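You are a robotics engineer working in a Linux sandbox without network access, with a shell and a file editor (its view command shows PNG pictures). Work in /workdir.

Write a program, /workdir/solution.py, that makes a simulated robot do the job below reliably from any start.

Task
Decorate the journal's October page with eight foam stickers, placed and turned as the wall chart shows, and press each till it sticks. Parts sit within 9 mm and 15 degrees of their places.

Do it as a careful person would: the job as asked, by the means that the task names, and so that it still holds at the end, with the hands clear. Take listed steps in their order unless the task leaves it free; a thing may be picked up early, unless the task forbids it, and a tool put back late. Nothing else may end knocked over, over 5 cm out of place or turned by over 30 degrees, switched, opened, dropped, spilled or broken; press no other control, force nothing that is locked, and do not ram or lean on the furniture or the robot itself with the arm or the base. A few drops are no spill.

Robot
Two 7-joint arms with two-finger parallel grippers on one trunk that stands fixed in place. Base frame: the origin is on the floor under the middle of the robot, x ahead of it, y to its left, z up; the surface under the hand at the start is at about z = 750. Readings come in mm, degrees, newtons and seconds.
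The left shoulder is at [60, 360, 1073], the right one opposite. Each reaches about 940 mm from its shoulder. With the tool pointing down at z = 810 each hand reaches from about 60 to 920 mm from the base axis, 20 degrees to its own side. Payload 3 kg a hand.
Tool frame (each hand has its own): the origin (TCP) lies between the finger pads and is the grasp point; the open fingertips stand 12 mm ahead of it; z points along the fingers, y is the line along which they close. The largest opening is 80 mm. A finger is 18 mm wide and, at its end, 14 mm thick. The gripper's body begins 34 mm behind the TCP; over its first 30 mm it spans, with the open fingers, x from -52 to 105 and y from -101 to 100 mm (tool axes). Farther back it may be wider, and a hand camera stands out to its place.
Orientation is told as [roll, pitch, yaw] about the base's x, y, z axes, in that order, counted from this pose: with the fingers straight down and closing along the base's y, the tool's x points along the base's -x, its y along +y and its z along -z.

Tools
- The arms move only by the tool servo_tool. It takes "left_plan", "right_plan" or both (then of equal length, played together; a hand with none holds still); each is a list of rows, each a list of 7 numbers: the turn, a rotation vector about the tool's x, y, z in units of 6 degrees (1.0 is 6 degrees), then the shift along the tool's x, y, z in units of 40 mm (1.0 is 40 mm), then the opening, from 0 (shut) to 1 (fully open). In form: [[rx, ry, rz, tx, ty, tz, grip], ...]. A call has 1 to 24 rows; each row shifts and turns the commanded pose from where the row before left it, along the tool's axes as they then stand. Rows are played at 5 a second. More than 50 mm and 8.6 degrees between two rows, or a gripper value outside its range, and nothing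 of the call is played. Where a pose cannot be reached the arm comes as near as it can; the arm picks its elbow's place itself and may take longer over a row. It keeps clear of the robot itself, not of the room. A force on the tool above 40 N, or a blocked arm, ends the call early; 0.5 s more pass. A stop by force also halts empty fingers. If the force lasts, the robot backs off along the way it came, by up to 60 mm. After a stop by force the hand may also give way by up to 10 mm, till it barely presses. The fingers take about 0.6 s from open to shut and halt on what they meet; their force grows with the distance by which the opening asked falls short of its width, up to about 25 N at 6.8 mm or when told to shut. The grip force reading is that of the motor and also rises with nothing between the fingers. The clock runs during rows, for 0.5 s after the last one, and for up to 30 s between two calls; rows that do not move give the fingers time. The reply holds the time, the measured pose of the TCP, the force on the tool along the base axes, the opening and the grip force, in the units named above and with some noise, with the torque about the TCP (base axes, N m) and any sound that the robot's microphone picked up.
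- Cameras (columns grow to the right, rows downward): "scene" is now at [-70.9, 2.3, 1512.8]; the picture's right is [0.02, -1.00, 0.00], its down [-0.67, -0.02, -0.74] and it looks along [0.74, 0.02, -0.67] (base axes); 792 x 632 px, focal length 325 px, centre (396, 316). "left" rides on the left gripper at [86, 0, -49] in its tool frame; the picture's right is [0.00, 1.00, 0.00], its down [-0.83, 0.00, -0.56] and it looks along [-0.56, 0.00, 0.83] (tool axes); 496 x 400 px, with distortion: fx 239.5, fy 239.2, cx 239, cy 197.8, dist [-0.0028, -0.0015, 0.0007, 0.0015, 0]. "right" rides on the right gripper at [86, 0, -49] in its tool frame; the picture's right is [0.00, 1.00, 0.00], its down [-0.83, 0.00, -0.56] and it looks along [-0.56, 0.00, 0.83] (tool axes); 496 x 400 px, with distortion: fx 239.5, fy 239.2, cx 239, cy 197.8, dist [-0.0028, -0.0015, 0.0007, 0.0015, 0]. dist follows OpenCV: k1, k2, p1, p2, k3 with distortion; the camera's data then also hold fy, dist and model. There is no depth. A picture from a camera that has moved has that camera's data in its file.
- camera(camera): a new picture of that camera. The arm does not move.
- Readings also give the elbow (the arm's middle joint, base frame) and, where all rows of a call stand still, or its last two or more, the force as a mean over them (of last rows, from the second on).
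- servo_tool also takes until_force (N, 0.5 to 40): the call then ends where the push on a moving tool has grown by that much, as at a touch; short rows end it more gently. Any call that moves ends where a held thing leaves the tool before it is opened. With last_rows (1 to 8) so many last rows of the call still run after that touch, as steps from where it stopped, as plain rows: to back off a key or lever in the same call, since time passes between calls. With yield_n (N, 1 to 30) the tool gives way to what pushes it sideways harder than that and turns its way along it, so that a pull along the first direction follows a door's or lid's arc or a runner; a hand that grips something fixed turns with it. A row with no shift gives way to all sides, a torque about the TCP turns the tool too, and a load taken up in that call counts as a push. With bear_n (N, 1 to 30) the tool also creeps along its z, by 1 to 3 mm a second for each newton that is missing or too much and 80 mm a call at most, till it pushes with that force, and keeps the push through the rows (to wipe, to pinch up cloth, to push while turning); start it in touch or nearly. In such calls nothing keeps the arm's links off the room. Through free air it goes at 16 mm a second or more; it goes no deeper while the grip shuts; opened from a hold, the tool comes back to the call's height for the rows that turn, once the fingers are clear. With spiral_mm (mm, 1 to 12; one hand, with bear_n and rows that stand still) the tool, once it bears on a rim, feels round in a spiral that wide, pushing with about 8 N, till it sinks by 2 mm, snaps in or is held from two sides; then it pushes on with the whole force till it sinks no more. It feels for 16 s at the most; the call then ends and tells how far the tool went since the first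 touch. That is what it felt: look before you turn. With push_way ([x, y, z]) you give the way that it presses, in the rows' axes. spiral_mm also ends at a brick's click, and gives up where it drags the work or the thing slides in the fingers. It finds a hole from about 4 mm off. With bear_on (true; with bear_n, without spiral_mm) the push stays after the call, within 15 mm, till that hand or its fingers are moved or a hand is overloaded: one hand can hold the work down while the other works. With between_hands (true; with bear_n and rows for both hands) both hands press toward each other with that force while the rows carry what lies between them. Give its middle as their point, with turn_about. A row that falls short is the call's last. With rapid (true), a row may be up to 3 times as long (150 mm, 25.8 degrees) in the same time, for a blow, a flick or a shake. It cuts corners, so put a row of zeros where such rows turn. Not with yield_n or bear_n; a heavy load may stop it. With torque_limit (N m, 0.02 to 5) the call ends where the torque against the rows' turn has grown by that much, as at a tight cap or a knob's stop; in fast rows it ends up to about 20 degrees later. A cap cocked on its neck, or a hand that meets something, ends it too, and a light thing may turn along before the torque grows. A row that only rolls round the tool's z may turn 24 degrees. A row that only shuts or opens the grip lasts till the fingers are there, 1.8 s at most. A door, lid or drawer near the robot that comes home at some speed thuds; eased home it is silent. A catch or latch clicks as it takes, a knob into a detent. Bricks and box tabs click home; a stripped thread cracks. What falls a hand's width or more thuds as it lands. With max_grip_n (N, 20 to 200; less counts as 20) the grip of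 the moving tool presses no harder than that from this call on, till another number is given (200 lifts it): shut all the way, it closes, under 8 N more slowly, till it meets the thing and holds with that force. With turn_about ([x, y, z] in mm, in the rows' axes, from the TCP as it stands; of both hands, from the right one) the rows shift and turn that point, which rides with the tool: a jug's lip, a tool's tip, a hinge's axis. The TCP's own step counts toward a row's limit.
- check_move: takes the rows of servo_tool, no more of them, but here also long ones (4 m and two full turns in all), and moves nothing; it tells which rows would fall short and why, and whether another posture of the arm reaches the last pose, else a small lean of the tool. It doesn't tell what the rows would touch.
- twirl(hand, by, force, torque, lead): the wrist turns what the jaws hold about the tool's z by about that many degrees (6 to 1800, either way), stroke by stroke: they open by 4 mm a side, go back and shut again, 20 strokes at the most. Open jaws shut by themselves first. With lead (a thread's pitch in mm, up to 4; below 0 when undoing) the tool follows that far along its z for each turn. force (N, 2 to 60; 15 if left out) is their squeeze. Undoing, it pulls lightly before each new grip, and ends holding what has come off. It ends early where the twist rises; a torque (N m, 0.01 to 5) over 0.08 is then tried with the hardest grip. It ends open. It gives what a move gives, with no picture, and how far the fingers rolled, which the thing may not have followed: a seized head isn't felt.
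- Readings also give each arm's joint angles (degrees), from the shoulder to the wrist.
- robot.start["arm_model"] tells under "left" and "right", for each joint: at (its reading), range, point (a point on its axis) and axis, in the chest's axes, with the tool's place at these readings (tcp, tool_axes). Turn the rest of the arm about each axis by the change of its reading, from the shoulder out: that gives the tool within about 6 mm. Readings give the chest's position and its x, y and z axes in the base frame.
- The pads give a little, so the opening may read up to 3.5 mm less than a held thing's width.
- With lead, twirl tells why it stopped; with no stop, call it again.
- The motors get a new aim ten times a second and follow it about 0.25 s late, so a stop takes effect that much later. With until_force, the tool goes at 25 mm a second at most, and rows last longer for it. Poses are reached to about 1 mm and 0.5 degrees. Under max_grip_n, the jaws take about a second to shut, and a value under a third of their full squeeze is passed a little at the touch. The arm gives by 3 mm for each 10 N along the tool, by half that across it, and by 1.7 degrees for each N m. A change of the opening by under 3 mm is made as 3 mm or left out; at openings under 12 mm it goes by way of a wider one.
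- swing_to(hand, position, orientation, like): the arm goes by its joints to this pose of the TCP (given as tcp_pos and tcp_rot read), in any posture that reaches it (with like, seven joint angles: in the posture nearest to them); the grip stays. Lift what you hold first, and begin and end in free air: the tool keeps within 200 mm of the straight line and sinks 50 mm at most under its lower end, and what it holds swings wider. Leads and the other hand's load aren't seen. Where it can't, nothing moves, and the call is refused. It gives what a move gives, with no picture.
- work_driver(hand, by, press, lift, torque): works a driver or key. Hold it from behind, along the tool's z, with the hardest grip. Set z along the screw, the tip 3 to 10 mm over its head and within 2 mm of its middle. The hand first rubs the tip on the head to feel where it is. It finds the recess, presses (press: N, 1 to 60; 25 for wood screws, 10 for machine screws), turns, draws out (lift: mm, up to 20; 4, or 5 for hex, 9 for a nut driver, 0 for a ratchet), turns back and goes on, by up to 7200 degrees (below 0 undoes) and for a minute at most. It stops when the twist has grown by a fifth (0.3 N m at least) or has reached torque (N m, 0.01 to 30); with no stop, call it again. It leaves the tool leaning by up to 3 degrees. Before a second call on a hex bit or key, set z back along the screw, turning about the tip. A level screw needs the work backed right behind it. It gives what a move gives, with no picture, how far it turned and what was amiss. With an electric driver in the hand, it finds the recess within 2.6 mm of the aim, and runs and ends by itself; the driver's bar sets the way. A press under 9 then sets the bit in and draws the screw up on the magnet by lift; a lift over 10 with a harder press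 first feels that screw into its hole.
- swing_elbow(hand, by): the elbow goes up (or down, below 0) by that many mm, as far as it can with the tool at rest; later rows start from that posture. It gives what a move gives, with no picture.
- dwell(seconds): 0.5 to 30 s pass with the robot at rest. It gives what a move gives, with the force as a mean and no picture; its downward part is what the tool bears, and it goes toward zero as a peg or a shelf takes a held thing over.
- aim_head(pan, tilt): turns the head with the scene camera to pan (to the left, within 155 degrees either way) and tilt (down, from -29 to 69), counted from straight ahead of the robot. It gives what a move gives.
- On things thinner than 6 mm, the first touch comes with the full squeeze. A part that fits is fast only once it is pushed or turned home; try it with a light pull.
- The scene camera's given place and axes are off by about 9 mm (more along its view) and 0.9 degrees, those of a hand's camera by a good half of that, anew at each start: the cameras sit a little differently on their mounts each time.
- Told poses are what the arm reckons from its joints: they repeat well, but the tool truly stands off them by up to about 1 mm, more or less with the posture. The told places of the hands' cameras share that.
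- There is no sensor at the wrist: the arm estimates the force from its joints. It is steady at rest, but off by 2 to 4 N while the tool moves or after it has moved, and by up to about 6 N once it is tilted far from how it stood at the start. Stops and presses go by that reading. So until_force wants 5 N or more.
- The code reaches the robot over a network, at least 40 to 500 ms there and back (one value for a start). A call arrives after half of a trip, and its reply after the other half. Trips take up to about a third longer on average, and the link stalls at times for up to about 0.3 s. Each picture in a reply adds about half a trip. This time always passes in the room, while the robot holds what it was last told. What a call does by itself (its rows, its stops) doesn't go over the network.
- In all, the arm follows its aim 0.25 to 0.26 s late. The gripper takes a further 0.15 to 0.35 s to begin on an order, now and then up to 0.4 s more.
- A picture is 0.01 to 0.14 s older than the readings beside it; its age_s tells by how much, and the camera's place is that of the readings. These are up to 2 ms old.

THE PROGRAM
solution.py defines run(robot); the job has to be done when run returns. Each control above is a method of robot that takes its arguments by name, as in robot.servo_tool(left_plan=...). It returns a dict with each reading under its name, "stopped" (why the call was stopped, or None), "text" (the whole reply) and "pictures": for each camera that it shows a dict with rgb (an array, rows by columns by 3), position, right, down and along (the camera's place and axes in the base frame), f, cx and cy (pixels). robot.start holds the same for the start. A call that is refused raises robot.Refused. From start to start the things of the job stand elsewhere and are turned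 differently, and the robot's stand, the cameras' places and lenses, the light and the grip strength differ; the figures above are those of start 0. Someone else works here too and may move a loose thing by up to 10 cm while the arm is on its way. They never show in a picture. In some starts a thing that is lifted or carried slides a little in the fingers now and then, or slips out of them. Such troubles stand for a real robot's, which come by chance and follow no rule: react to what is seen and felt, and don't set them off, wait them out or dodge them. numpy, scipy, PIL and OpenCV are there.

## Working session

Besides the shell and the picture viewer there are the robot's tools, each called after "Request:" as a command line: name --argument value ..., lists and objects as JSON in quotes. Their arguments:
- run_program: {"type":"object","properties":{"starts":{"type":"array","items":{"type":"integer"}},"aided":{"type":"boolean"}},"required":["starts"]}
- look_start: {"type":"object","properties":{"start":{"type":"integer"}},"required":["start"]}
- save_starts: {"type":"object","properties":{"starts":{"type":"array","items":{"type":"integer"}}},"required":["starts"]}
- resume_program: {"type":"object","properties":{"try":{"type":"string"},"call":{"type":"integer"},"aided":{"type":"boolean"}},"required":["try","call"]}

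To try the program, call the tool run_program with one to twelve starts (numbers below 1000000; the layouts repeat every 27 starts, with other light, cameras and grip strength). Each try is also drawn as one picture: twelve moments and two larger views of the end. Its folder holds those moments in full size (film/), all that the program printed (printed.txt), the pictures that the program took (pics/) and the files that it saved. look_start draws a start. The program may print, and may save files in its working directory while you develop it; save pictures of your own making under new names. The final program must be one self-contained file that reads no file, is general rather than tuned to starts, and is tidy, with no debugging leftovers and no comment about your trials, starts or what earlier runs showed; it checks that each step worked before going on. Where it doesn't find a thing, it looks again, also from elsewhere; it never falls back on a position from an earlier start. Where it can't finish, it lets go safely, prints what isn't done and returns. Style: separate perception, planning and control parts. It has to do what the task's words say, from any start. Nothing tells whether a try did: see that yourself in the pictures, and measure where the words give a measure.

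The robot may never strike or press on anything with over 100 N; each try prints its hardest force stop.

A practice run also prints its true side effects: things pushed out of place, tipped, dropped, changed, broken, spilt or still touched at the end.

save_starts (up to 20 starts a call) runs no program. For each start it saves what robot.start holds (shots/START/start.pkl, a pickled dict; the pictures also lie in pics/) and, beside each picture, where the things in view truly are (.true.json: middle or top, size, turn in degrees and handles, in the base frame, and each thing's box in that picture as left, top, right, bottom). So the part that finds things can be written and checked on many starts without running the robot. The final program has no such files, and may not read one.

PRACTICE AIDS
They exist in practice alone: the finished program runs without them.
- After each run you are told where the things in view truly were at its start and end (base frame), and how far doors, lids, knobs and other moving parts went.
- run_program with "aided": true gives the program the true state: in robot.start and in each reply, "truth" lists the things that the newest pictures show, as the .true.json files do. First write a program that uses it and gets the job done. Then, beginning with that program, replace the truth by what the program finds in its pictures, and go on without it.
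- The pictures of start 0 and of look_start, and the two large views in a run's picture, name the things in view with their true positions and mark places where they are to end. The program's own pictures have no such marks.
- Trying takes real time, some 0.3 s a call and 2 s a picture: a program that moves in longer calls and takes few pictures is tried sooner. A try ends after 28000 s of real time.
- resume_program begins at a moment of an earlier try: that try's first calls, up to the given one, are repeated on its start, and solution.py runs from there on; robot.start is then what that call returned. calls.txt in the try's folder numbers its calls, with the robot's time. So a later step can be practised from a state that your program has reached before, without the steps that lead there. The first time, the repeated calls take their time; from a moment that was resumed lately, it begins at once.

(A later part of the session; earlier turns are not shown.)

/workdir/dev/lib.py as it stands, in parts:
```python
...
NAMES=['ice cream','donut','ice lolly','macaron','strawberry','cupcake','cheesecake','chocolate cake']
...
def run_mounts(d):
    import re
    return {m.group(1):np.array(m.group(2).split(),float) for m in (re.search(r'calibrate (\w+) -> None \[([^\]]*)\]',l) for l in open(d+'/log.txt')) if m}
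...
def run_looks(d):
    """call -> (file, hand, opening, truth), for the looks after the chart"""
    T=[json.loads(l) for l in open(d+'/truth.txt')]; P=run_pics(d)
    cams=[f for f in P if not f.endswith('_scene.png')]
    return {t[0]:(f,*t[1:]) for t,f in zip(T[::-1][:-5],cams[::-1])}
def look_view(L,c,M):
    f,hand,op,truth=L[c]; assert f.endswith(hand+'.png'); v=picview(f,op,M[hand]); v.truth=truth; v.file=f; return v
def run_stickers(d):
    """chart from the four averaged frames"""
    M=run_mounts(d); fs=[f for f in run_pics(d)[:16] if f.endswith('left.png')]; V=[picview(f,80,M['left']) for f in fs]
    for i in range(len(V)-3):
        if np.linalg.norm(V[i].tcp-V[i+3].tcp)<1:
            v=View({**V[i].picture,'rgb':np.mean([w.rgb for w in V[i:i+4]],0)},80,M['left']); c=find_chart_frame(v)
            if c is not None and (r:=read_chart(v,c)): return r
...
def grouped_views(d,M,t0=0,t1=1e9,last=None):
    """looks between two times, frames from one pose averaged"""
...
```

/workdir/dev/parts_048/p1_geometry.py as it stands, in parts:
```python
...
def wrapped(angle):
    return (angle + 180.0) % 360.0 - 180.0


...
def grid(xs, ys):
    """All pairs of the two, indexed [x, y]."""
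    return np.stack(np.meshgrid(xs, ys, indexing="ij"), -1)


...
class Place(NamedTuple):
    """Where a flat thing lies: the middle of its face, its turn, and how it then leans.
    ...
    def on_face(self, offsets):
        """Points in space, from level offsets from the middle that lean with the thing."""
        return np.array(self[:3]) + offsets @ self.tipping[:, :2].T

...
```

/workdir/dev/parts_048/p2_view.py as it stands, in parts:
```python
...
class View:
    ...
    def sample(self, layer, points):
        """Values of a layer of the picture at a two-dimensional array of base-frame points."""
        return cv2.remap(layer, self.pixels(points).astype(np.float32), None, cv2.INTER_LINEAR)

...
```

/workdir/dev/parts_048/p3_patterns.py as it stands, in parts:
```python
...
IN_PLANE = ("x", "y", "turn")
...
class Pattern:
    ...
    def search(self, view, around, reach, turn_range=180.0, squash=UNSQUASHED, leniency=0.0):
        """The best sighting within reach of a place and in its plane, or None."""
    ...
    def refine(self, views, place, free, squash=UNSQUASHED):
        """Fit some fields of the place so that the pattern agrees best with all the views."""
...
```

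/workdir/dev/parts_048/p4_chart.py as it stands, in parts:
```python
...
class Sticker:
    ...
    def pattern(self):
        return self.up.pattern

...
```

```bash
cd /workdir && ls runs | tail -14; cat dev/pics_between.py; cat dev/brief.py; python3 dev/brief.py runs/048_start4029/log.txt 2>/dev/null | awk '$1>900 && $1<1200' | head -60
```

```text
046_start2023
047_start2020
048_start4024
048_start4025
048_start4026
048_start4027
048_start4028
048_start4029
048_start4030
048_start4031
048_start4032
048_start4033
048_start4034
048_start4035
import sys,glob,os
d=sys.argv[1]; t0,t1=map(float,sys.argv[2:4])
L=[l.split() for l in open(d+'/calls.txt') if l.split()[-1]=='camera']
pics=sorted((f for f in glob.glob(d+'/pics/*.png') if '/000_' not in f),key=lambda f:int(os.path.basename(f).split('_')[0]))
for l,f in zip(L,pics):
    t=float([x for x in l[1:] if x.replace('.','').isdigit()][0])
    if t0<=t<=t1: print(f, *( [t] if len(sys.argv)>4 else []))
import sys,re
# short log: plans, grips, failures
keep=('plan ','grip ','!!','STOP','grip_as_held','locate','last_look','confirm','hunt','press_down','note_rack')
pat=sys.argv[2] if len(sys.argv)>2 else None
t0,t1=(float(sys.argv[3]),float(sys.argv[4])) if len(sys.argv)>4 else (0,1e9)
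for l in open(sys.argv[1]):
    t=float(l.split()[0])
    if not t0<=t<=t1: continue
    l=re.sub(r' +',' ',l.rstrip()); l=re.sub(r' elbow \[.*?\]','',l); l=l.replace('err(hand axes)','err')
    if (pat and re.search(pat,l)) or (not pat and any(k in l for k in keep)): print(l[:200])
 902.2 c432 last_look left cheesecake [6.00 10.00] -> (525.1 230.2 761.0 1.3) TRUE (523.5 231.6 761.0 1.0) tilt 0 err [1.7 1.3] 0
 917.2 c441 press_down [525.1 230.2 773. -82.7 0. ] 9.00 2.00 -> 9.93 left pose [524.4 230.4 789.6 -82.5 -0.1] F [ 2.5 2. -3.8] open 0.0 asked 0.0 sq 21.0
 919.4 c443 last_look left chocolate cake [6.00 10.00] -> (531.7 181.3 761.0 -1.4) TRUE (529.5 182.9 761.0 -2.0) tilt 0 err [1.9 1.9] 1
 933.5 c451 press_down [531.7 181.3 773. -79.4 0. ] 9.00 2.00 -> 10.22 left pose [531.9 181.2 790.5 -79.5 -0.1] F [ 2.5 0.1 -3.7] open 0.0 asked 0.0 sq 21.3
 938.5 c454 locate ice cream -> (681.3 270.2 761.0 0.7) off [0.81 0.37] TRUE (680.3 270.4 761.0 1.0) tilt 0 err [0.4 1. ] -0
 940.5 c456 locate donut -> (688.6 222.9 761.0 5.7) off [1.52 5.40] TRUE (687.4 222.9 761.0 5.0) tilt 0 err [0.2 1.1] 1
 942.5 c458 locate ice lolly -> (680.2 178.8 761.0 -1.4) off [1.69 1.67] TRUE (678.6 179.6 761.0 -1.0) tilt 0 err [1. 1.4] -0
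 944.6 c460 locate macaron -> (612.0 179.3 761.0 0.7) off [0.77 0.41] TRUE (610.5 179.8 761.0 0.0) tilt 0 err [0.8 1.4] 1
 946.6 c462 locate strawberry -> (574.8 278.8 761.0 0.0) off [1.15 0.27] TRUE (574.7 279.0 761.0 0.0) tilt 0 err [0.2 0. ] 0
 948.6 c464 locate cupcake -> (527.8 275.1 761.0 0.9) off [0.65 0.54] TRUE (526.8 274.9 761.0 1.0) tilt 0 err [0. 1.] -0
 950.6 c466 locate cheesecake -> (523.7 233.1 761.0 24.2) off [3.84 23.90] TRUE (523.5 231.6 761.0 2.0) tilt 0 err [-1.4 0.4] 22
 952.7 c468 locate chocolate cake -> (531.2 181.9 761.0 -0.4) off [0.69 0.75] TRUE (530.5 182.9 761.0 -2.0) tilt 0 err [1.1 0.5] 2
 954.7 c470 locate cheesecake -> (523.4 233.0 761.0 21.2) off [3.76 20.90] TRUE (523.5 231.6 761.0 2.0) tilt 0 err [-1.4 0.2] 19
 954.7 c470 plan [1.94 [[1.94 left <x-1.1 y-3.0 yaw48 t0 d0.0 o33.9 w33.9 c1.5>] None]]
 965.8 c474 !! last_look Failure it wasn't where it had been seen
 965.8 c474 !! pick Failure it wasn't where it had been seen
 965.8 c474 !! transfer Failure it wasn't where it had been seen
 974.5 c479 hunt cheesecake
 982.2 c488 confirm tint (524.9 229.8 761.0 2.1) -> [(525.6 230.1 761.0 1.9) [View View]]
 982.2 c488 locate cheesecake -> (525.6 230.1 761.0 1.9) off [1.43 1.62] TRUE (523.5 231.6 761.0 2.0) tilt 0 err [-0.7 -2.4] -0
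 986.0 c490 last_look left ice cream [6.00 10.00] -> (681.5 269.5 761.0 0.7) TRUE (680.3 270.4 761.0 1.0) tilt 0 err [-0.4 -1.5] -0
1006.5 c500 press_down [681.5 269.5 773. 66.7 0. ] 9.00 2.00 -> 9.46 left pose [681.2 269.5 789.8 66.9 -0.1] F [ 2.4 1.2 -2.6] open 0.0 asked 0.0 sq 22.3
1013.7 c503 last_look left donut [6.00 10.00] -> (688.6 221.6 761.0 5.8) TRUE (687.4 222.9 761.0 5.0) tilt 0 err [1.7 0.1] 1
1027.9 c511 press_down [688.6 221.6 773. -54.2 0. ] 9.00 2.00 -> 9.38 left pose [688.2 220.9 790.9 -54.3 0. ] F [ 3. 0.1 -0.9] open 0.0 asked 0.0 sq 22.8
1031.3 c513 last_look left ice lolly [6.00 10.00] -> (681.3 176.9 761.0 -1.4) TRUE (678.6 179.6 761.0 -1.0) tilt 0 err [3.5 1.5] -0
1045.5 c521 press_down [680. 179.9 775.7 -67.4 -25. ] 9.00 2.00 -> 9.02 left pose [680.7 180.3 793.4 -67.3 -25.1] F [ 1.3 1.7 -5.7] open 0.0 asked 0.0 sq 23.1
1048.0 c523 last_look left macaron [6.00 10.00] -> (612.6 178.3 761.0 0.8) TRUE (611.5 179.8 761.0 0.0) tilt 0 err [1.7 0.8] 1
1063.5 c532 press_down [612.6 178.3 773. -77.2 0. ] 9.00 2.00 -> 9.97 left pose [612.5 178.4 791.1 -77.2 -0.2] F [ 2.1 -0.1 -2.9] open 0.0 asked 0.0 sq 23.1
1065.8 c534 last_look left strawberry [6.00 10.00] -> (576.2 277.3 761.0 0.3) TRUE (574.7 279.0 761.0 0.0) tilt 0 err [2. 1.2] 0
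1079.7 c542 press_down [576.2 277.3 773. -77.7 0. ] 9.00 2.00 -> 8.58 left pose [575.8 276.5 790.5 -77.8 0.2] F [ 2.7 0.6 -3.9] open 0.0 asked 0.0 sq 22.3
1083.1 c545 last_look left cupcake [6.00 10.00] -> (529.3 273.5 761.0 1.6) TRUE (527.8 274.9 761.0 2.0) tilt 0 err [1.7 1.2] -0
1099.3 c555 press_down [529.3 273.5 773. -76.4 0. ] 9.00 2.00 -> 10.17 left pose [529.4 273.6 789.9 -76.4 0. ] F [ 2.9 1.1 -2.9] open 0.0 asked 0.0 sq 22.8
1101.6 c557 last_look left cheesecake [6.00 10.00] -> (526.2 229.6 761.0 1.7) TRUE (524.5 230.6 761.0 2.0) tilt 0 err [1.4 1.4] -0
1114.1 c564 press_down [526.2 229.6 773. -76.3 0. ] 9.00 2.00 -> 9.25 left pose [526.7 229.6 790.3 -76.4 0.5] F [ 3.3 0.3 -2.2] open 0.0 asked 0.0 sq 22.4
1116.3 c566 last_look left chocolate cake [6.00 10.00] -> (533.0 180.9 761.0 -1.5) TRUE (531.5 182.9 761.0 -1.0) tilt 0 err [2.2 1.1] -0
1132.6 c576 press_down [533. 180.9 773. -79.5 0. ] 9.00 2.00 -> 10.09 left pose [533.3 181. 789.7 -79.6 0.1] F [ 1.1 1.1 -2.5] open 0.0 asked 0.0 sq 22.7
1137.7 c579 locate ice cream -> (682.4 270.3 761.0 0.9) off [0.77 0.27] TRUE (681.3 270.4 761.0 1.0) tilt 0 err [0.3 1.1] -0
1139.8 c581 locate donut -> (690.2 222.8 761.0 6.5) off [1.59 5.92] TRUE (688.4 222.9 761.0 6.0) tilt 0 err [0.4 1.7] 1
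1141.8 c583 locate ice lolly -> (681.9 178.7 761.0 -1.0) off [1.78 1.63] TRUE (680.6 179.6 761.0 -1.0) tilt 0 err [1. 1.1] -0
1143.7 c585 locate macaron -> (613.6 178.9 761.0 1.2) off [0.75 0.67] TRUE (612.5 179.8 761.0 1.0) tilt 0 err [1.1 0.9] 0
1145.8 c587 locate strawberry -> (576.1 278.2 761.0 0.7) off [1.17 0.08] TRUE (575.7 279.0 761.0 0.0) tilt 0 err [0.8 0.2] 1
1147.8 c589 locate cupcake -> (529.0 274.2 761.0 0.9) off [0.82 0.32] TRUE (527.8 274.9 761.0 2.0) tilt 0 err [0.9 1.1] -1
1149.8 c591 locate cheesecake -> (525.1 232.5 761.0 23.9) off [3.92 23.32] TRUE (525.5 230.6 761.0 2.0) tilt 0 err [-1.9 -0.1] 22
1151.8 c593 locate chocolate cake -> (532.8 181.3 761.0 -1.0) off [0.79 1.62] TRUE (531.5 182.9 761.0 -1.0) tilt 0 err [1.9 1. ] -0
1153.8 c595 locate cheesecake -> (525.2 232.6 761.0 29.6) off [4.14 29.03] TRUE (525.5 230.6 761.0 2.0) tilt 0 err [-2.1 0. ] 28
1153.8 c595 plan [3.58 [[3.58 left <x0.6 y-1.1 yaw228 t14 d0.0 o33.9 w33.9 c3.5>] None]]
1160.1 c598 !! last_look Failure it wasn't where it had been seen
1160.1 c598 !! pick Failure it wasn't where it had been seen
1160.1 c598 !! transfer Failure it wasn't where it had been seen
1169.7 c603 hunt cheesecake
1177.9 c612 confirm tint (526.4 229.5 754.0 2.0) -> [(526.7 230.4 761.0 1.8) [View View]]
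1177.9 c612 locate cheesecake -> (526.7 230.4 761.0 1.8) off [1.54 1.17] TRUE (525.5 230.6 761.0 2.0) tilt 0 err [-0.1 1.2] -0
1181.7 c614 last_look left ice cream [6.00 10.00] -> (682.3 268.8 761.0 0.9) TRUE (681.3 270.4 761.0 1.0) tilt 0 err [1.4 1.3] -0
```

```bash
cd /workdir && cat dev/lib.py; cat parts/p2_view.py
```

```text
import glob, pickle, sys
exec(''.join(open(f).read() for f in sorted(glob.glob('/workdir/parts/p*.py'))))
STARTS=(0,2,3,6,8,9,10,14,19,21,24,28)
NAMES=['ice cream','donut','ice lolly','macaron','strawberry','cupcake','cheesecake','chocolate cake']
def oldview(f,hand,mount=np.zeros(4)):
    p=pickle.load(open(f,'rb')); L=p['last']
    R=Rotation.from_euler('xyz',L[hand+'_tcp_rot'],degrees=True).as_matrix()@np.diag([-1.,1,-1])
    v=View(p,L[hand+'_grip_width'],mount); v.truth={t['name']:t for t in p['truth'] or []}
    return v
def chart_of(s):
    for t in (s,s+4,0):
        if t not in STARTS: continue
        v=oldview(f'/workdir/runs/010_start{t}/chartC.pkl','left'); c=find_chart_frame(v)
        if c is not None: return v,c,read_chart(v,c)
np.set_printoptions(linewidth=200,suppress=True,precision=2)
def newview(f,mount=np.zeros(4)):
    p,tcp,axes,op,truth,pose=pickle.load(open(f,'rb'))
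    v=View(p,op,mount); v.truth={t['name']:t for t in truth or []}; v.pose=pose; return v
import json
def picview(f,opening=80.,mount=np.zeros(4)):
    p=json.load(open(f[:-4]+'.json')); p['rgb']=cv2.imread(f)[...,::-1]
    C=np.array([p['right'],p['down'],p['along']]); s,c=np.sin(np.radians(34.2)),np.cos(np.radians(34.2))
    axes=C.T@np.array([[0,1,0],[-c,0,-s],[-s,0,c]])
    v=View(p,opening,mount)
    v.pose=np.r_[v.tcp,bearing(axes[:2,1])-90,np.degrees(np.arcsin(axes[2,0]))]; return v
def run_chart(d):
    """mounts and chart of a run folder"""
    M={}; chart=None
    for h in HANDS:
        for f in [f for f in sorted(glob.glob(f'{d}/pics/*_{h}.png')) if '/000_' not in f][:8]:
            v=picview(f)
            if v.pose[4]>-40: break
            if h not in M:
                mk={s:pad_marks(v,s) for s in (-1,1)}; m=measure_mount(v,mk) if all(mk.values()) else None
                if m is not None: M[h]=m
            if h=='left' and v.tcp[0]>800 and chart is None:
                c=find_chart_frame(v); chart=read_chart(v,c) if c is not None else None
        M.setdefault(h,np.zeros(4))
    return M,chart
def run_pics(d):
    import os
    return sorted((f for f in glob.glob(d+'/pics/*.png') if '/000_' not in f),key=lambda f:int(os.path.basename(f).split('_')[0]))
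def run_mounts(d):
    import re
    return {m.group(1):np.array(m.group(2).split(),float) for m in (re.search(r'calibrate (\w+) -> None \[([^\]]*)\]',l) for l in open(d+'/log.txt')) if m}
def run_points(d):
    M=run_mounts(d); P=[]
    for h in HANDS:
        V=[v for v in (picview(f,80,M[h]) for f in run_pics(d)[:30] if f.endswith(h+'.png')) if abs(v.pose[4]-10)<1.5 and v.pose[2]>1000 and abs(v.pose[3])<2][:5]
        P.append(stereo_points(V))
    return np.concatenate(P)
def run_looks(d):
    """call -> (file, hand, opening, truth), for the looks after the chart"""
    T=[json.loads(l) for l in open(d+'/truth.txt')]; P=run_pics(d)
    cams=[f for f in P if not f.endswith('_scene.png')]
    return {t[0]:(f,*t[1:]) for t,f in zip(T[::-1][:-5],cams[::-1])}
def look_view(L,c,M):
    f,hand,op,truth=L[c]; assert f.endswith(hand+'.png'); v=picview(f,op,M[hand]); v.truth=truth; v.file=f; return v
def run_stickers(d):
    """chart from the four averaged frames"""
    M=run_mounts(d); fs=[f for f in run_pics(d)[:16] if f.endswith('left.png')]; V=[picview(f,80,M['left']) for f in fs]
    for i in range(len(V)-3):
        if np.linalg.norm(V[i].tcp-V[i+3].tcp)<1:
            v=View({**V[i].picture,'rgb':np.mean([w.rgb for w in V[i:i+4]],0)},80,M['left']); c=find_chart_frame(v)
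            if c is not None and (r:=read_chart(v,c)): return r
def timed_pics(d):
    cam=[float(l.split()[1]) for l in open(d+'/calls.txt') if l.split()[-1]=='camera']
    return list(zip(cam,run_pics(d)))
def grouped_views(d,M,t0=0,t1=1e9,last=None):
    """looks between two times, frames from one pose averaged"""
    out=[]
    P=[(t,f) for t,f in timed_pics(d) if t0<=t<=t1]
    for t,f in (P[-last:] if last else P):
        hand='left' if f.endswith('left.png') else 'right'; v=picview(f,80.,M[hand])
        if out and np.linalg.norm(out[-1].tcp-v.tcp)<.7 and t-out[-1].t<1.2:
            v=View({**v.picture,'rgb':(v.rgb+out.pop().rgb)/2},80.,M[hand])
        v.t,v.file,v.mount=t,f,M[hand]; out.append(v)
    return out


# ---------------------------------------------------------------------------------------------
# Perception: pictures
# ---------------------------------------------------------------------------------------------

def edge_sides(layer, fine, coarse, noise):
    detail = cv2.GaussianBlur(layer, (0, 0), fine) - cv2.GaussianBlur(layer, (0, 0), coarse)
    return detail / np.hypot(detail, noise)


class View:
    """A picture of a hand camera, with the pose of the tool that it was taken from."""

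    def __init__(self, picture, opening, mount):
        """mount: how the camera sits off its told place; a shift in tool axes, and a roll."""
        self.picture, self.opening = picture, opening
        self.rgb = np.asarray(picture["rgb"], np.float32)
        self.lens = np.array([[picture["f"], 0, picture["cx"]],
                              [0, picture.get("fy", picture["f"]), picture["cy"]], [0, 0, 1]])
        self.distortion = np.array(picture.get("dist", np.zeros(5)), float)
        told = unit(np.array([picture["right"], picture["down"], picture["along"]], float))
        cos, sin = heading(CAMERA_SLANT)
        self.axes = told.T @ [[0, 1, 0], [-cos, 0, -sin], [-sin, 0, cos]]
        self.tcp = picture["position"] - self.axes @ CAMERA_AT
        self.eye = self.from_tool(CAMERA_AT + mount[:3])
        self.camera_axes = Rotation.from_euler("z", mount[3], degrees=True).as_matrix() @ told

    def with_mount(self, mount):
        return View(self.picture, self.opening, mount)

    def from_tool(self, points):
        return self.tcp + points @ self.axes.T

    def pixels(self, points):
        """Column and row of base-frame points; far outside for what lies beside or behind."""
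        local = (points - self.eye) @ self.camera_axes.T
        depth = np.maximum(local[..., 2], 0.3 * np.linalg.norm(local, axis=-1))
        x, y = local[..., 0] / depth, local[..., 1] / depth
        k1, k2, p1, p2, k3 = self.distortion
        r2 = np.minimum(x * x + y * y, 2.0)
        gain = 1 + r2 * (k1 + r2 * (k2 + r2 * k3))
        x, y = (x * gain + 2 * p1 * x * y + p2 * (r2 + 2 * x * x),
                y * gain + 2 * p2 * x * y + p1 * (r2 + 2 * y * y))
        pixels = np.stack([x, y], -1) * np.diag(self.lens)[:2] + self.lens[:2, 2]
        return np.where(local[..., 2:] > 0, pixels, -1e4)

    def rays(self, pixels):
        """Base-frame directions of pixels, of length 1 along the camera's view."""
        flat = cv2.undistortPoints(np.asarray(pixels, float).reshape(-1, 1, 2), self.lens,
                                   self.distortion)
        return at_height(flat[:, 0], 1.0) @ self.camera_axes

    def on_level(self, pixels, z):
        rays = self.rays(pixels)
        return (self.eye + rays * (z - self.eye[2]) / np.minimum(rays[:, 2:], -1e-3))[:, :2]

    def sample(self, layer, points):
        """Values of a layer of the picture at a two-dimensional array of base-frame points."""
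        return cv2.remap(layer, self.pixels(points).astype(np.float32), None, cv2.INTER_LINEAR)

    @cached_property
    def free(self):
        """1 where the hand's own fingers don't hide the scene."""
        free = np.ones(self.rgb.shape[:2], np.float32)
        inner = self.opening / 2
        pad = box_corners((-9.5, inner - 0.5, -11), (9.5, inner + 15, TIP_REACH + 0.5))
        shank = np.r_[box_corners((-9.5, inner + 3, -8), (9.5, inner + 17, -8)),
                      box_corners((-11, inner - 1, -40), (11, inner + 27, -40))]
        for side, part in product((-1, 1), (pad, shank)):
            corners = self.pixels(self.from_tool(part * [1, side, 1]))
            cv2.fillConvexPoly(free, cv2.convexHull(np.round(corners).astype(np.int32)), 0.0)
        return free

    @cached_property
    def logs(self):
        """Logarithms of red, green and blue: shade and colour cast only add to them."""
        return np.log(cv2.GaussianBlur(self.rgb, (0, 0), 0.6) + 10.0)

    @cached_property
    def colour(self):
        """Red against green, yellow against blue, and brightness."""
        mix = np.float32([[1.0, -1.0, 0.0], [0.5, 0.5, -1.0], [0.2, 0.2, 0.2]])
        return self.logs @ mix.T

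    @cached_property
    def tint(self):
        """Colour without brightness, which the edges of shadows hardly change."""
        return self.colour[..., :2].copy()

    @cached_property
    def relief(self):
        """Near 1 on the paler side of any edge, however faint, and near -1 on the other."""
        return edge_sides(self.logs.min(2), 0.7, 1.6, 0.01)

    @cached_property
    def ink(self):
        """How much darker than their surroundings thin strokes are."""
        ink = cv2.morphologyEx(self.logs[..., :2].mean(2), cv2.MORPH_BLACKHAT, disc(11))
        return cv2.GaussianBlur(ink, (0, 0), 0.7)


def first_edge(profile):
    """Where a profile that starts on a light ground first drops, to a fraction of a pixel."""
    drops = np.maximum(-np.diff(np.log(profile + 10.0)), 0.0)
    peak = int(np.argmax(drops > 0.4 * drops.max()))
    while peak + 1 < len(drops) and drops[peak + 1] > drops[peak]:
        peak += 1
    around = np.arange(max(peak - 2, 0), min(peak + 2, len(drops)))
    return np.average(around + 0.5, weights=np.maximum(-np.diff(profile)[around], 1e-6))


def pad_marks(view, side):
    """Column of a black pad's innermost bump and row of its front edge, or None.

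    The fingers must be open and seen against something evenly light.
    """
    grey = cv2.GaussianBlur(view.rgb.mean(2), (0, 0), 0.6)
    middle = view.pixels(view.from_tool(np.array([0.0, side * (view.opening / 2 + 3), 2.0])))
    left, top = np.maximum(np.round(middle - 55).astype(int), 0)
    window = grey[top:top + 110, left:left + 110]
    black, light = np.percentile(window, [4, 70])
    dark = (window < black + 0.3 * (light - black)).astype(np.uint8)
    count, labels, stats, _ = cv2.connectedComponentsWithStats(
        cv2.morphologyEx(dark, cv2.MORPH_OPEN, disc(7)))
    if light < 2 * black or count < 2:
        return None
    rows, columns = np.nonzero(labels == 1 + np.argmax(stats[1:, cv2.CC_STAT_AREA]))
    rows, columns = rows + top, columns + left
    if not 1000 < len(rows) < 5000:
        return None
    front, start = rows.min(), side * (np.min(side * columns) - 12)
    across = grey[front + 14:front + 30, start + side * np.arange(20)]
    bump = np.sort([first_edge(profile) for profile in across])[2:8].mean()
    front_column = int(np.median(columns[rows <= front + 2]))
    along = grey[front - 8:front + 6, front_column - 4:front_column + 5].mean(1)
    ground = np.r_[across[:, :4].ravel(), along[:3]]
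    if np.ptp(ground) > 0.2 * ground.mean():
        return None
    return start + side * bump, front - 8 + first_edge(along)


PAD_BUMP = np.array([-6.0, -2.1, 4.0])     # tool axes; y counts from the half opening
PAD_FRONT = np.array([9.0, 5.0, 9.3])


def measure_mount(view, marks):
    """How the camera truly sits on the hand, from where it sees the two pads; or None."""
    def misfit(mount):
        trial, errors = view.with_mount(mount), []
        for side, seen in marks.items():
            points = (np.array([PAD_BUMP, PAD_FRONT]) + [0, view.opening / 2, 0]) * [1, side, 1]
            errors.extend(np.diag(trial.pixels(view.from_tool(points))) - seen)
        return errors

    mount = least_squares(misfit, np.zeros(4)).x
    return mount if np.linalg.norm(mount[:3]) < 16 and abs(mount[3]) < 3 else None
```

```bash
cd /workdir && python3 dev/pics_between.py runs/048_start4029 948 983 t; cat > dev/t_4029.py <<'E'
exec(open('/workdir/dev/lib.py').read())
d='/workdir/runs/048_start4029'
M=run_mounts(d); st,let=run_stickers(d)
s=st[6]
V=grouped_views(d,M,948,967)
crops=[]
for v in V:
    p=Place(524.5,230.5,761,2.0)
    r=s.pattern.search(v,p,10,30)
    r2=s.pattern.refine([v],p,IN_PLANE)
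    print(v.t,v.file,v.pose,r,r2,s.pattern.least_score)
    span=np.arange(-40,40,0.25)
    crops.append(v.sample(v.rgb,p.on_face(grid(-span,-span))))
cv2.imwrite('/workdir/view/c4029.png',np.clip(np.concatenate(crops,1),0,255).astype(np.uint8)[...,::-1])
E
python3 dev/t_4029.py
```

```text
runs/048_start4029/pics/517_left.png 948.7
runs/048_start4029/pics/519_left.png 950.8
runs/048_start4029/pics/521_left.png 952.9
runs/048_start4029/pics/524_left.png 954.9
runs/048_start4029/pics/528_left.png 965.9
runs/048_start4029/pics/533_left.png 974.6
runs/048_start4029/pics/535_left.png 977.0
runs/048_start4029/pics/536_left.png 977.2
runs/048_start4029/pics/538_left.png 980.3
runs/048_start4029/pics/539_left.png 980.5
runs/048_start4029/pics/541_left.png 982.4
runs/048_start4029/pics/542_left.png 982.6
948.7 /workdir/runs/048_start4029/pics/517_left.png [612.04 201.05 923.04 -79.5   15.31] Sighting(place=Place(x=np.float64(523.4419987203785), y=np.float64(233.28916785609908), z=np.float64(761.0), turn=np.float64(27.542444548275512), lean_x=np.float64(0.0), lean_y=np.float64(0.0)), score=0.8052033185958862) Sighting(place=Place(x=np.float64(523.4412375411949), y=np.float64(233.28897191304708), z=np.float64(761.0), turn=np.float64(27.490300344597358), lean_x=np.float64(0.0), lean_y=np.float64(0.0)), score=0.8050320148468018) 0.75
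950.8 /workdir/runs/048_start4029/pics/519_left.png [611.89 200.14 922.75 -79.51  15.3 ] Sighting(place=Place(x=np.float64(523.7216135695575), y=np.float64(233.07058326536784), z=np.float64(761.0), turn=np.float64(23.827813110461364), lean_x=np.float64(0.0), lean_y=np.float64(0.0)), score=0.8246631622314453) Sighting(place=Place(x=np.float64(523.721458759671), y=np.float64(233.07060729740186), z=np.float64(761.0), turn=np.float64(23.841230566956483), lean_x=np.float64(0.0), lean_y=np.float64(0.0)), score=0.8246647715568542) 0.75
952.9 /workdir/runs/048_start4029/pics/521_left.png [611.83 200.24 923.95 -79.51  15.3 ] Sighting(place=Place(x=np.float64(523.6476469184739), y=np.float64(232.989122546697), z=np.float64(761.0), turn=np.float64(20.406353503661734), lean_x=np.float64(0.0), lean_y=np.float64(0.0)), score=0.8345586061477661) Sighting(place=Place(x=np.float64(523.6538058798759), y=np.float64(232.98148910813032), z=np.float64(761.0), turn=np.float64(20.21525165909216), lean_x=np.float64(0.0), lean_y=np.float64(0.0)), score=0.8345544338226318) 0.75
954.9 /workdir/runs/048_start4029/pics/524_left.png [611.52 200.33 922.97 -79.5   15.12] Sighting(place=Place(x=np.float64(523.4589969741646), y=np.float64(233.03587628137322), z=np.float64(761.0), turn=np.float64(20.813721894923788), lean_x=np.float64(0.0), lean_y=np.float64(0.0)), score=0.8316755294799805) Sighting(place=Place(x=np.float64(523.4607801313512), y=np.float64(233.03368288092315), z=np.float64(761.0), turn=np.float64(20.63735016680471), lean_x=np.float64(0.0), lean_y=np.float64(0.0)), score=0.8314758539199829) 0.75
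965.9 /workdir/runs/048_start4029/pics/528_left.png [523.66 229.35 818.04  69.27  -0.23] Sighting(place=Place(x=np.float64(525.7473534613847), y=np.float64(230.93861014656724), z=np.float64(761.0), turn=np.float64(1.7200412937979195), lean_x=np.float64(0.0), lean_y=np.float64(0.0)), score=0.9894985556602478) Sighting(place=Place(x=np.float64(525.7479404959828), y=np.float64(230.93849347252402), z=np.float64(761.0), turn=np.float64(1.7041866952847613), lean_x=np.float64(0.0), lean_y=np.float64(0.0)), score=0.9894733428955078) 0.75
```

View /workdir/view/c4029.png

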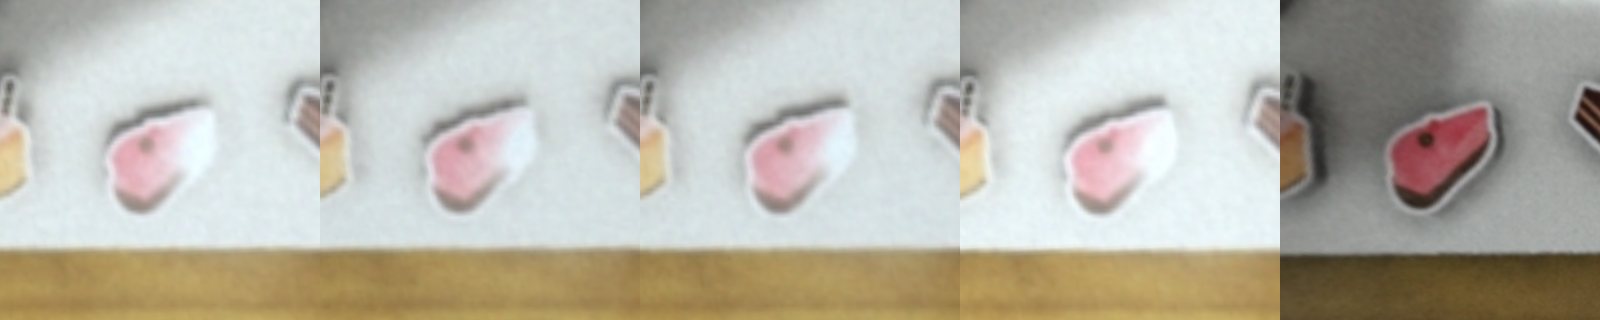

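View /workdir/runs/048_start4029/pics/519_left.png

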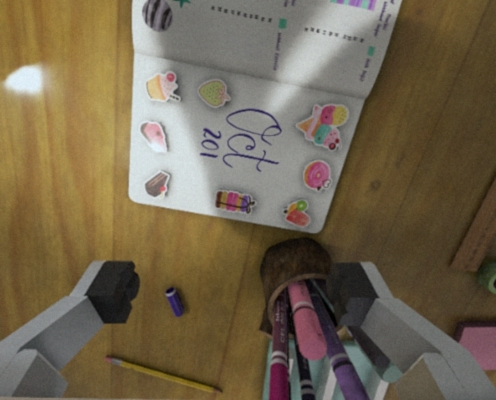

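```bash
cd /workdir && head -c 600 runs/048_start4029/truth.txt; echo; cat > dev/t_score.py <<'E'
exec(open('/workdir/dev/lib.py').read())
import re
rows=[]
for d in sorted(glob.glob('/workdir/runs/048_start*'))+sorted(glob.glob('/workdir/runs/046_start*')):
    try:
        M=run_mounts(d); st,let=run_stickers(d); L=run_looks(d)
    except Exception as e:
        print(d,e); continue
    calls=sorted(L)
    for l in open(d+'/log.txt'):
        m=re.search(r'c(\d+) +locate (.*?) -> \(([^)]*)\).*TRUE \(([^)]*)\) tilt (\d+)',l)
        if not m or m.group(2) not in NAMES: continue
        c=int(m.group(1)); p=list(map(float,m.group(3).split())); t=list(map(float,m.group(4).split()))
        if len(p)>4 or int(m.group(5))>5: continue
        cc=[k for k in calls if k<=c]
        if not cc: continue
        try: v=look_view(L,cc[-1],M)
        except AssertionError: continue
        s=st[NAMES.index(m.group(2))]
        r=s.face.pattern.refine([v],Place(*p),IN_PLANE)
        rows.append((r.score,abs(wrapped(r.place.turn-t[3])),np.hypot(r.place.x-t[0],r.place.y-t[1]),NAMES.index(m.group(2)),int(d[-4:]),c,p[2]))
R=np.array(rows); np.save('/workdir/dev/scores.npy',R)
for lo,hi in ((0,.75),(.75,.8),(.8,.85),(.85,.88),(.88,.9),(.9,.92),(.92,.94),(.94,.96),(.96,.98),(.98,1.01)):
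    k=(R[:,0]>=lo)&(R[:,0]<hi)
    if k.any(): print(lo,hi,k.sum(),'turn err med/max',np.median(R[k,1]).round(1),R[k,1].max().round(1),'pos',np.median(R[k,2]).round(1),R[k,2].max().round(1))
print(R[R[:,1]>4])
E
timeout 550 python3 dev/t_score.py
```

```text
[4, "left", 80.0, {"foam ice cream sticker": [[851.0, -66.0, 780.0], -83.0, 0], "foam donut sticker": [[716.0, -27.0, 780.0], -83.0, 0], "foam ice lolly sticker": [[776.0, -20.0, 780.0], -83.0, 0], "foam macaron sticker": [[843.0, -11.0, 780.0], -83.0, 0], "foam cupcake sticker": [[731.0, -138.0, 780.0], -83.0, 0], "foam cheesecake sticker": [[783.0, -75.0, 780.0], -83.0, 0], "foam chocolate cake sticker": [[790.0, -131.0, 780.0], -83.0, 0], "foam strawberry sticker": [[723.0, -83.0, 780.0], -83.0, 0]}]
[6, "left", 80.0, {"foam ice cream sticker": [[851.0, -66.0, 780.0], -83.0, 0], "foam donutTraceback (most recent call last):
  File "/workdir/dev/t_score.py", line 13, in <module>
    c=int(m.group(1)); p=list(map(float,m.group(3).split())); t=list(map(float,m.group(4).split()))
                         ~~~~^^^^^^^^^^^^^^^^^^^^^^^^^^^^^^^
ValueError: could not convert string to float: 'lean'
```

```bash
cd /workdir && sed -i "s/if not m or m.group(2) not in NAMES: continue/if not m or m.group(2) not in NAMES or 'lean' in m.group(3): continue/" dev/t_score.py && timeout 570 python3 dev/t_score.py
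```

```text
/workdir/runs/046_start2018 cannot unpack non-iterable NoneType object
0 0.75 97 turn err med/max 0.6 62.5 pos 1.8 17.7
0.75 0.8 2 turn err med/max 3.4 6.4 pos 1.4 1.9
0.8 0.85 3 turn err med/max 20.0 22.4 pos 1.1 1.7
0.85 0.88 1 turn err med/max 5.1 5.1 pos 1.6 1.6
0.88 0.9 2 turn err med/max 3.1 5.0 pos 1.6 2.3
0.9 0.92 2 turn err med/max 1.1 1.6 pos 2.1 3.0
0.92 0.94 9 turn err med/max 0.9 1.5 pos 1.3 2.7
0.94 0.96 14 turn err med/max 0.6 1.0 pos 1.5 3.2
0.96 0.98 44 turn err med/max 0.7 5.9 pos 1.6 4.2
0.98 1.01 258 turn err med/max 0.3 18.9 pos 1.4 10.1
[[   0.04   17.82    3.79    1.   4024.    146.    761.  ]
 [   0.29   14.46    3.73    5.   4027.    316.    761.  ]
 [   0.61   62.48    3.3     1.   4029.    123.    761.  ]
 [   0.39   45.8    10.      5.   4029.    260.    782.  ]
 [  -0.24    7.81    1.9     5.   4029.    287.    761.  ]
 [   0.     19.2     1.4     6.   4029.    470.    761.  ]
 [   0.81   19.98    1.67    6.   4029.    488.    761.  ]
 [   0.81   22.45    1.08    6.   4029.    840.    761.  ]
 [   0.86    5.11    1.62    6.   4031.    527.    761.  ]
 [   0.66   38.73    0.97    1.   4033.    108.    782.  ]
 [   0.99   18.94    7.92    1.   4033.    159.    761.  ]
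 [   0.52   31.03   17.75    2.   4033.    209.    761.  ]
 [  -0.02   16.3     4.86    0.   4033.    994.    761.  ]
 [   1.      5.91   10.09    1.   4033.    997.    761.  ]
 [   0.34   32.12    9.11    0.   4034.     49.    782.  ]
 [   0.79    6.39    1.88    6.   4034.    601.    761.  ]
 [   0.47   57.56    8.3     2.   2013.     47.    782.  ]
 [   0.19    4.6     1.2     2.   2013.     76.    754.  ]
 [   0.54    4.39   15.1     5.   2013.    343.    782.  ]
 [  -0.21    6.61    8.83    7.   2013.    504.    761.  ]
 [   0.36   14.24    4.22    7.   2014.    295.    782.  ]
 [   0.3    32.52    3.97    3.   2016.    360.    761.  ]
 [   0.59   11.32    4.59    1.   2016.    390.    782.  ]
 [   0.55   13.4     5.05    6.   2020.     45.    782.  ]
 [   0.35   13.03    2.9     5.   2020.    188.    782.  ]
 [   0.26   15.03    4.81    4.   2020.    522.    764.  ]
 [   0.25   18.24    5.12    4.   2020.    525.    764.  ]
 [   0.22   15.52    5.02    4.   2020.    546.    764.  ]
 [   0.45   25.25    4.12    7.   2020.    597.    782.  ]
 [   0.28   28.24   12.54    2.   2021.     44.    782.  ]
 [  -0.26   21.61   11.23    3.   2021.    119.    782.  ]
 [   0.43   11.87    8.42    6.   2022.    315.    782.  ]
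 [   0.98    5.88    4.01    3.   2022.    594.    761.  ]
 [   0.13   32.4     3.92    0.   2023.    180.    761.  ]
 [   0.     12.      4.94    5.   2023.    316.    761.  ]
 [   0.88    4.96    2.31    1.   2023.    416.    761.  ]
 [   0.27   16.55   10.83    2.   2023.    419.    782.  ]]
```

```bash
cd /workdir && python3 dev/brief.py runs/048_start4026/log.txt 'lolly|plan |!!' | grep -n -A3 -B1 lolly | head -60; cat runs/048_start4026/printed.txt; cat dev/t_plan3.py
```

```text
5- 299.6 c151 plan [1.31 [[1.31 left <x-1.1 y1.1 yaw294 t-8 d0.0 o29.0 w29.0 c1.3>] None]]
6: 340.9 c174 bring_to_goal ice lolly 25.00
7: 350.2 c178 locate ice lolly -> (810.3 -116.6 782.0 20.7) off [237.23 20.45] TRUE (811.4 -115.8 782.0 20.0) tilt 0 err [0.9 0.9] 1
8: 350.2 c178 transfer ice lolly 25.00
9- 350.2 c178 plan [12.35 [[0.29 right <x-0.3 y-3.2 yaw60 t-8 d5.0 o35.4 w32.3 c-0.7>] (541.1 109.1 761.0 -29.8)]]
10: 350.2 c178 pick right ice lolly <x-0.3 y-3.2 yaw60 t-8 d5.0 o35.4 w32.3 c-0.7>
11: 369.7 c184 last_look right ice lolly [7.00 12.00] -> (810.7 -118.0 782.0 19.6) TRUE (811.4 -115.8 782.0 20.0) tilt 0 err [-2.2 0.3] -0
12: 381.6 c190 lay right ice lolly <x-0.3 y-3.2 yaw60 t-8 d5.0 o35.4 w32.3 c-0.7> (-64.0 -20.0 4.0 -30.0)
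13: 393.9 c195 grip_as_held right ice lolly <x-0.3 y-3.2 yaw60 t-8 d5.0 o35.4 w32.3 c-0.7> -> <x-1.0 y-5.8 yaw60 t-8 d5.0 o35.4 w32.3 c-0.7> TRUE (542.2 111.3 783.0 -30.0) tilt 0 err [-5.1 -1.5] 60
14: 409.7 c204 locate ice lolly -> (539.9 107.1 761.0 -29.7) off [139.70 29.29] TRUE (540.2 108.3 761.0 -29.0) tilt 0 err [-0.9 -0.8] -1
15: 409.7 c204 transfer ice lolly 25.00
16- 409.7 c204 plan [17.98 [[17.98 left <x-1.9 y1.5 yaw288 t-25 d0.0 o30.6 w28.8 c10.1>] None]]
17: 409.7 c204 pick left ice lolly <x-1.9 y1.5 yaw288 t-25 d0.0 o30.6 w28.8 c10.1>
18: 427.0 c209 last_look left ice lolly [7.00 12.00] -> (540.0 106.6 761.0 -29.5) TRUE (540.2 108.3 761.0 -29.0) tilt 0 err [1.7 0.1] -1
19: 437.7 c215 lay left ice lolly <x-1.9 y1.5 yaw288 t-25 d0.0 o30.6 w28.8 c10.1> (72.1 -49.7 4.0 0.0)
20: 442.8 c218 grip_as_held left ice lolly <x-1.9 y1.5 yaw288 t-25 d0.0 o30.6 w28.8 c10.1> -> <x-1.9 y1.5 yaw288 t-25 d0.0 o30.6 w28.8 c10.1> TRUE (611.5 115.8 811.0 -11.0) tilt 1 err [53.2 50.1] -61
21: 459.3 c227 locate ice lolly -> (679.2 77.6 761.0 -10.6) off [2.83 10.79] TRUE (678.5 78.8 761.0 -11.0) tilt 0 err [1.3 0.3] 0
22: 459.3 c227 transfer ice lolly 25.00
23- 459.3 c227 plan [inf [[inf left <x3.0 y1.5 yaw0 t0 d0.0 o31.1 w31.1 c4.3>] None]]
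24- 459.3 c227 !! transfer Impasse no grip on it is within reach and clear of other things
25- 473.1 c233 plan [7.66 [[7.66 right <x-10.9 y0.0 yaw0 t-20 d2.5 o26.7 w22.6 c4.6>] None]]
--
29- 692.5 c338 plan [1.06 [[1.06 right <x-1.6 y-4.2 yaw72 t0 d5.0 o27.7 w24.7 c-0.1>] None]]
30: 741.7 c361 bring_to_goal ice lolly 25.00
31: 743.6 c363 locate ice lolly -> (678.4 76.3 761.0 -11.5) off [1.94 11.14] TRUE (678.5 78.8 761.0 -11.0) tilt 0 err [-2.3 -0.7] -1
32: 743.6 c363 transfer ice lolly 25.00
33- 743.6 c363 plan [inf [[inf left <x3.0 y1.5 yaw0 t0 d0.0 o31.1 w31.1 c4.3>] None]]
34- 743.6 c363 !! transfer Impasse no grip on it is within reach and clear of other things
35: 745.3 c364 bring_to_goal ice lolly inf
36: 747.0 c366 locate ice lolly -> (678.4 76.4 761.0 -11.5) off [1.96 11.16] TRUE (678.5 78.8 761.0 -11.0) tilt 0 err [-2.3 -0.7] -1
37: 747.0 c366 transfer ice lolly inf
38- 747.0 c366 plan [inf [[inf left <x3.0 y1.5 yaw0 t0 d0.0 o31.1 w31.1 c4.3>] None]]
39- 747.0 c366 !! transfer Impasse no grip on it is within reach and clear of other things
40: 902.5 c460 bring_to_goal ice lolly 25.00
41: 904.5 c462 locate ice lolly -> (680.3 77.1 761.0 -10.4) off [2.65 10.68] TRUE (680.5 78.8 761.0 -11.0) tilt 0 err [ 1.5 -0.8] 1
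42: 904.5 c462 transfer ice lolly 25.00
43- 904.5 c462 plan [inf [[inf left <x3.0 y1.5 yaw0 t0 d0.0 o31.1 w31.1 c4.3>] None]]
44- 904.5 c462 !! transfer Impasse no grip on it is within reach and clear of other things
45: 906.2 c463 bring_to_goal ice lolly 25.00
46: 907.9 c465 locate ice lolly -> (680.5 77.2 761.0 -10.7) off [2.63 11.01] TRUE (680.5 78.8 761.0 -11.0) tilt 0 err [ 1.5 -0.5] 0
47: 907.9 c465 transfer ice lolly 25.00
48- 907.9 c465 plan [inf [[inf left <x3.0 y1.5 yaw0 t0 d0.0 o31.1 w31.1 c4.3>] None]]
49- 907.9 c465 !! transfer Impasse no grip on it is within reach and clear of other things
50: 909.5 c466 bring_to_goal ice lolly inf
51: 911.2 c468 locate ice lolly -> (680.6 77.2 761.0 -10.5) off [2.78 10.88] TRUE (680.5 78.8 761.0 -11.0) tilt 0 err [ 1.5 -0.4] 0
52: 911.2 c468 transfer ice lolly inf
53- 911.2 c468 plan [inf [[inf left <x3.0 y1.5 yaw0 t0 d0.0 o31.1 w31.1 c4.3>] None]]
54- 911.2 c468 !! transfer Impasse no grip on it is within reach and clear of other things
55: 926.4 c483 bring_to_goal ice lolly 25.00
56: 928.3 c485 locate ice lolly -> (680.6 77.3 761.0 -10.5) off [2.65 10.78] TRUE (680.5 78.8 761.0 -11.0) tilt 0 err [ 1.4 -0.4] 1
57: 928.3 c485 transfer ice lolly 25.00
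58- 928.3 c485 plan [inf [[inf left <x3.0 y1.5 yaw0 t0 d0.0 o31.1 w31.1 c4.3>] None]]
59- 928.3 c485 !! transfer Impasse no grip on it is within reach and clear of other things
60: 930.0 c486 bring_to_goal ice lolly 25.00
61: 931.6 c488 locate ice lolly -> (680.4 77.1 761.0 -10.8) off [2.57 11.09] TRUE (680.5 78.8 761.0 -11.0) tilt 0 err [ 1.6 -0.6] 0
62: 931.6 c488 transfer ice lolly 25.00
63- 931.6 c488 plan [inf [[inf left <x3.0 y1.5 yaw0 t0 d0.0 o31.1 w31.1 c4.3>] None]]
64- 931.6 c488 !! transfer Impasse no grip on it is within reach and clear of other things
65: 933.4 c489 bring_to_goal ice lolly inf
66: 935.0 c491 locate ice lolly -> (680.4 77.4 761.0 -10.4) off [2.64 10.78] TRUE (680.5 78.8 761.0 -11.0) tilt 0 err [ 1.2 -0.5] 1
Done: the sticker for 28 mm from the page's left and 30 mm from its top, off by 0.9 mm and 1 degrees.
Done: the sticker for 76 mm from the page's left and 24 mm from its top, off by 1.6 mm and 3 degrees.
Not done: the sticker for 120 mm from the page's left and 33 mm from its top: no grip on it is within reach and clear of other things.
Done: the sticker for 119 mm from the page's left and 99 mm from its top, off by 0.2 mm and 0 degrees.
Done: the sticker for 19 mm from the page's left and 136 mm from its top, off by 0.8 mm and 1 degrees.
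Done: the sticker for 23 mm from the page's left and 183 mm from its top, off by 0.6 mm and 0 degrees.
Done: the sticker for 68 mm from the page's left and 185 mm from its top, off by 2.0 mm and 2 degrees.
Done: the sticker for 117 mm from the page's left and 180 mm from its top, off by 0.9 mm and 0 degrees.
exec(open('/workdir/dev/lib.py').read())
import time, json
M,(st,lett)=run_chart('/workdir/runs/024_start1011')
P0=np.load('view/pts0.npy'); P0=P0[(P0[:,2]>773)&(P0[:,0]<760)&((P0[:,1]>20)|(P0[:,1]<-200))]
DT=[-10,0,20,0,0,-20,0,20]
def layout(s):
    T={}
    for f in glob.glob(f'shots/{s}/pics/*.true.json'):
        for t in json.load(open(f))['things']: T[t['name']]=t
    for n,ref in (('pink highlighter cap',(675,135)),('grey fineliner cap',(704,147)),('thermal printer',(642,-280)),('magenta gel pen cap',(658,103)),('black fineliner cap',(669,79))):
        if n in T: d=np.array(T[n]['centre'][:2])-ref; break
    S=[T.get('foam %s sticker'%n) for n in NAMES]
    return d,S
REL=np.array([(68,0),(-60,56),(0,56),(68,56),(-60,0),(-60,-56),(0,0),(0,-56.)])
def make(s):
    d,S=layout(s); j=[i for i,t in enumerate(S) if t]
    if not j: return None
    j=j[0]; yaw=S[j]['yaw']+90; c=np.array(S[j]['centre'][:2])-turned(REL[j],yaw)
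    rack=at_height(c+turned(grid(np.arange(-75,85,1.5),np.arange(-80,80,1.5)).reshape(-1,2),yaw),783.)
    D=Desk(Obstacles(np.r_[P0+np.r_[d,0],rack]),Place(605+d[0],230+d[1],757.,0))
    D.places={k:Place(*(c+turned(r-(turned(k.outline,dt).min(0)+turned(k.outline,dt).max(0))/2,yaw)),782.,yaw+dt) for k,r,dt in zip(st,REL,DT)}; D.rack=Rack(D.places)
    J=Job.__new__(Job); J.desk=D; J.stickers=st; J.lettering=lett; J.working=None; J.penalties=defaultdict(float); J.moves=Counter()
    return J,d,c,yaw
if __name__=='__main__':
  for s in map(int,sys.argv[1:]) if len(sys.argv)>1 else range(27):
    m=make(s)
    if not m: print(s,'no truth'); continue
    J,d,c,yaw=m; D=J.desk; txt='%2d dy%4.0f rack %.0f,%.0f '%(s,d[1],*c); t0=time.time()
    for k,n in zip(st,NAMES):
        txt+='| '+n[:2]+n[4]+' '
        for i in range(4):
            try: G=J.grips_on(k.up); ch,rest=J.plan_move(k,G,{h:J.with_change_of_arm(h,J.taking_costs(h,k,G)).min(0) for h in HANDS},np.inf)
            except Failure as e: txt+='FAIL '; break
            J.working=ch.hand; g=ch.contact
            txt+='%s%.0f/%.0f/%.0f%s:%.0f '%(ch.hand[0].upper(),g.yaw%180,g.tilt,g.depth,'@%.0f'%a if abs(a:=heading(g.yaw%180)@[g.x,g.y])>7 else '',ch.cost)
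            txt+='T ' if rest and rest.z<757 else ''
            D.places[k]=rest or D.page.carrying(k.goal)
            if not rest: break
    print(txt,flush=True)
```

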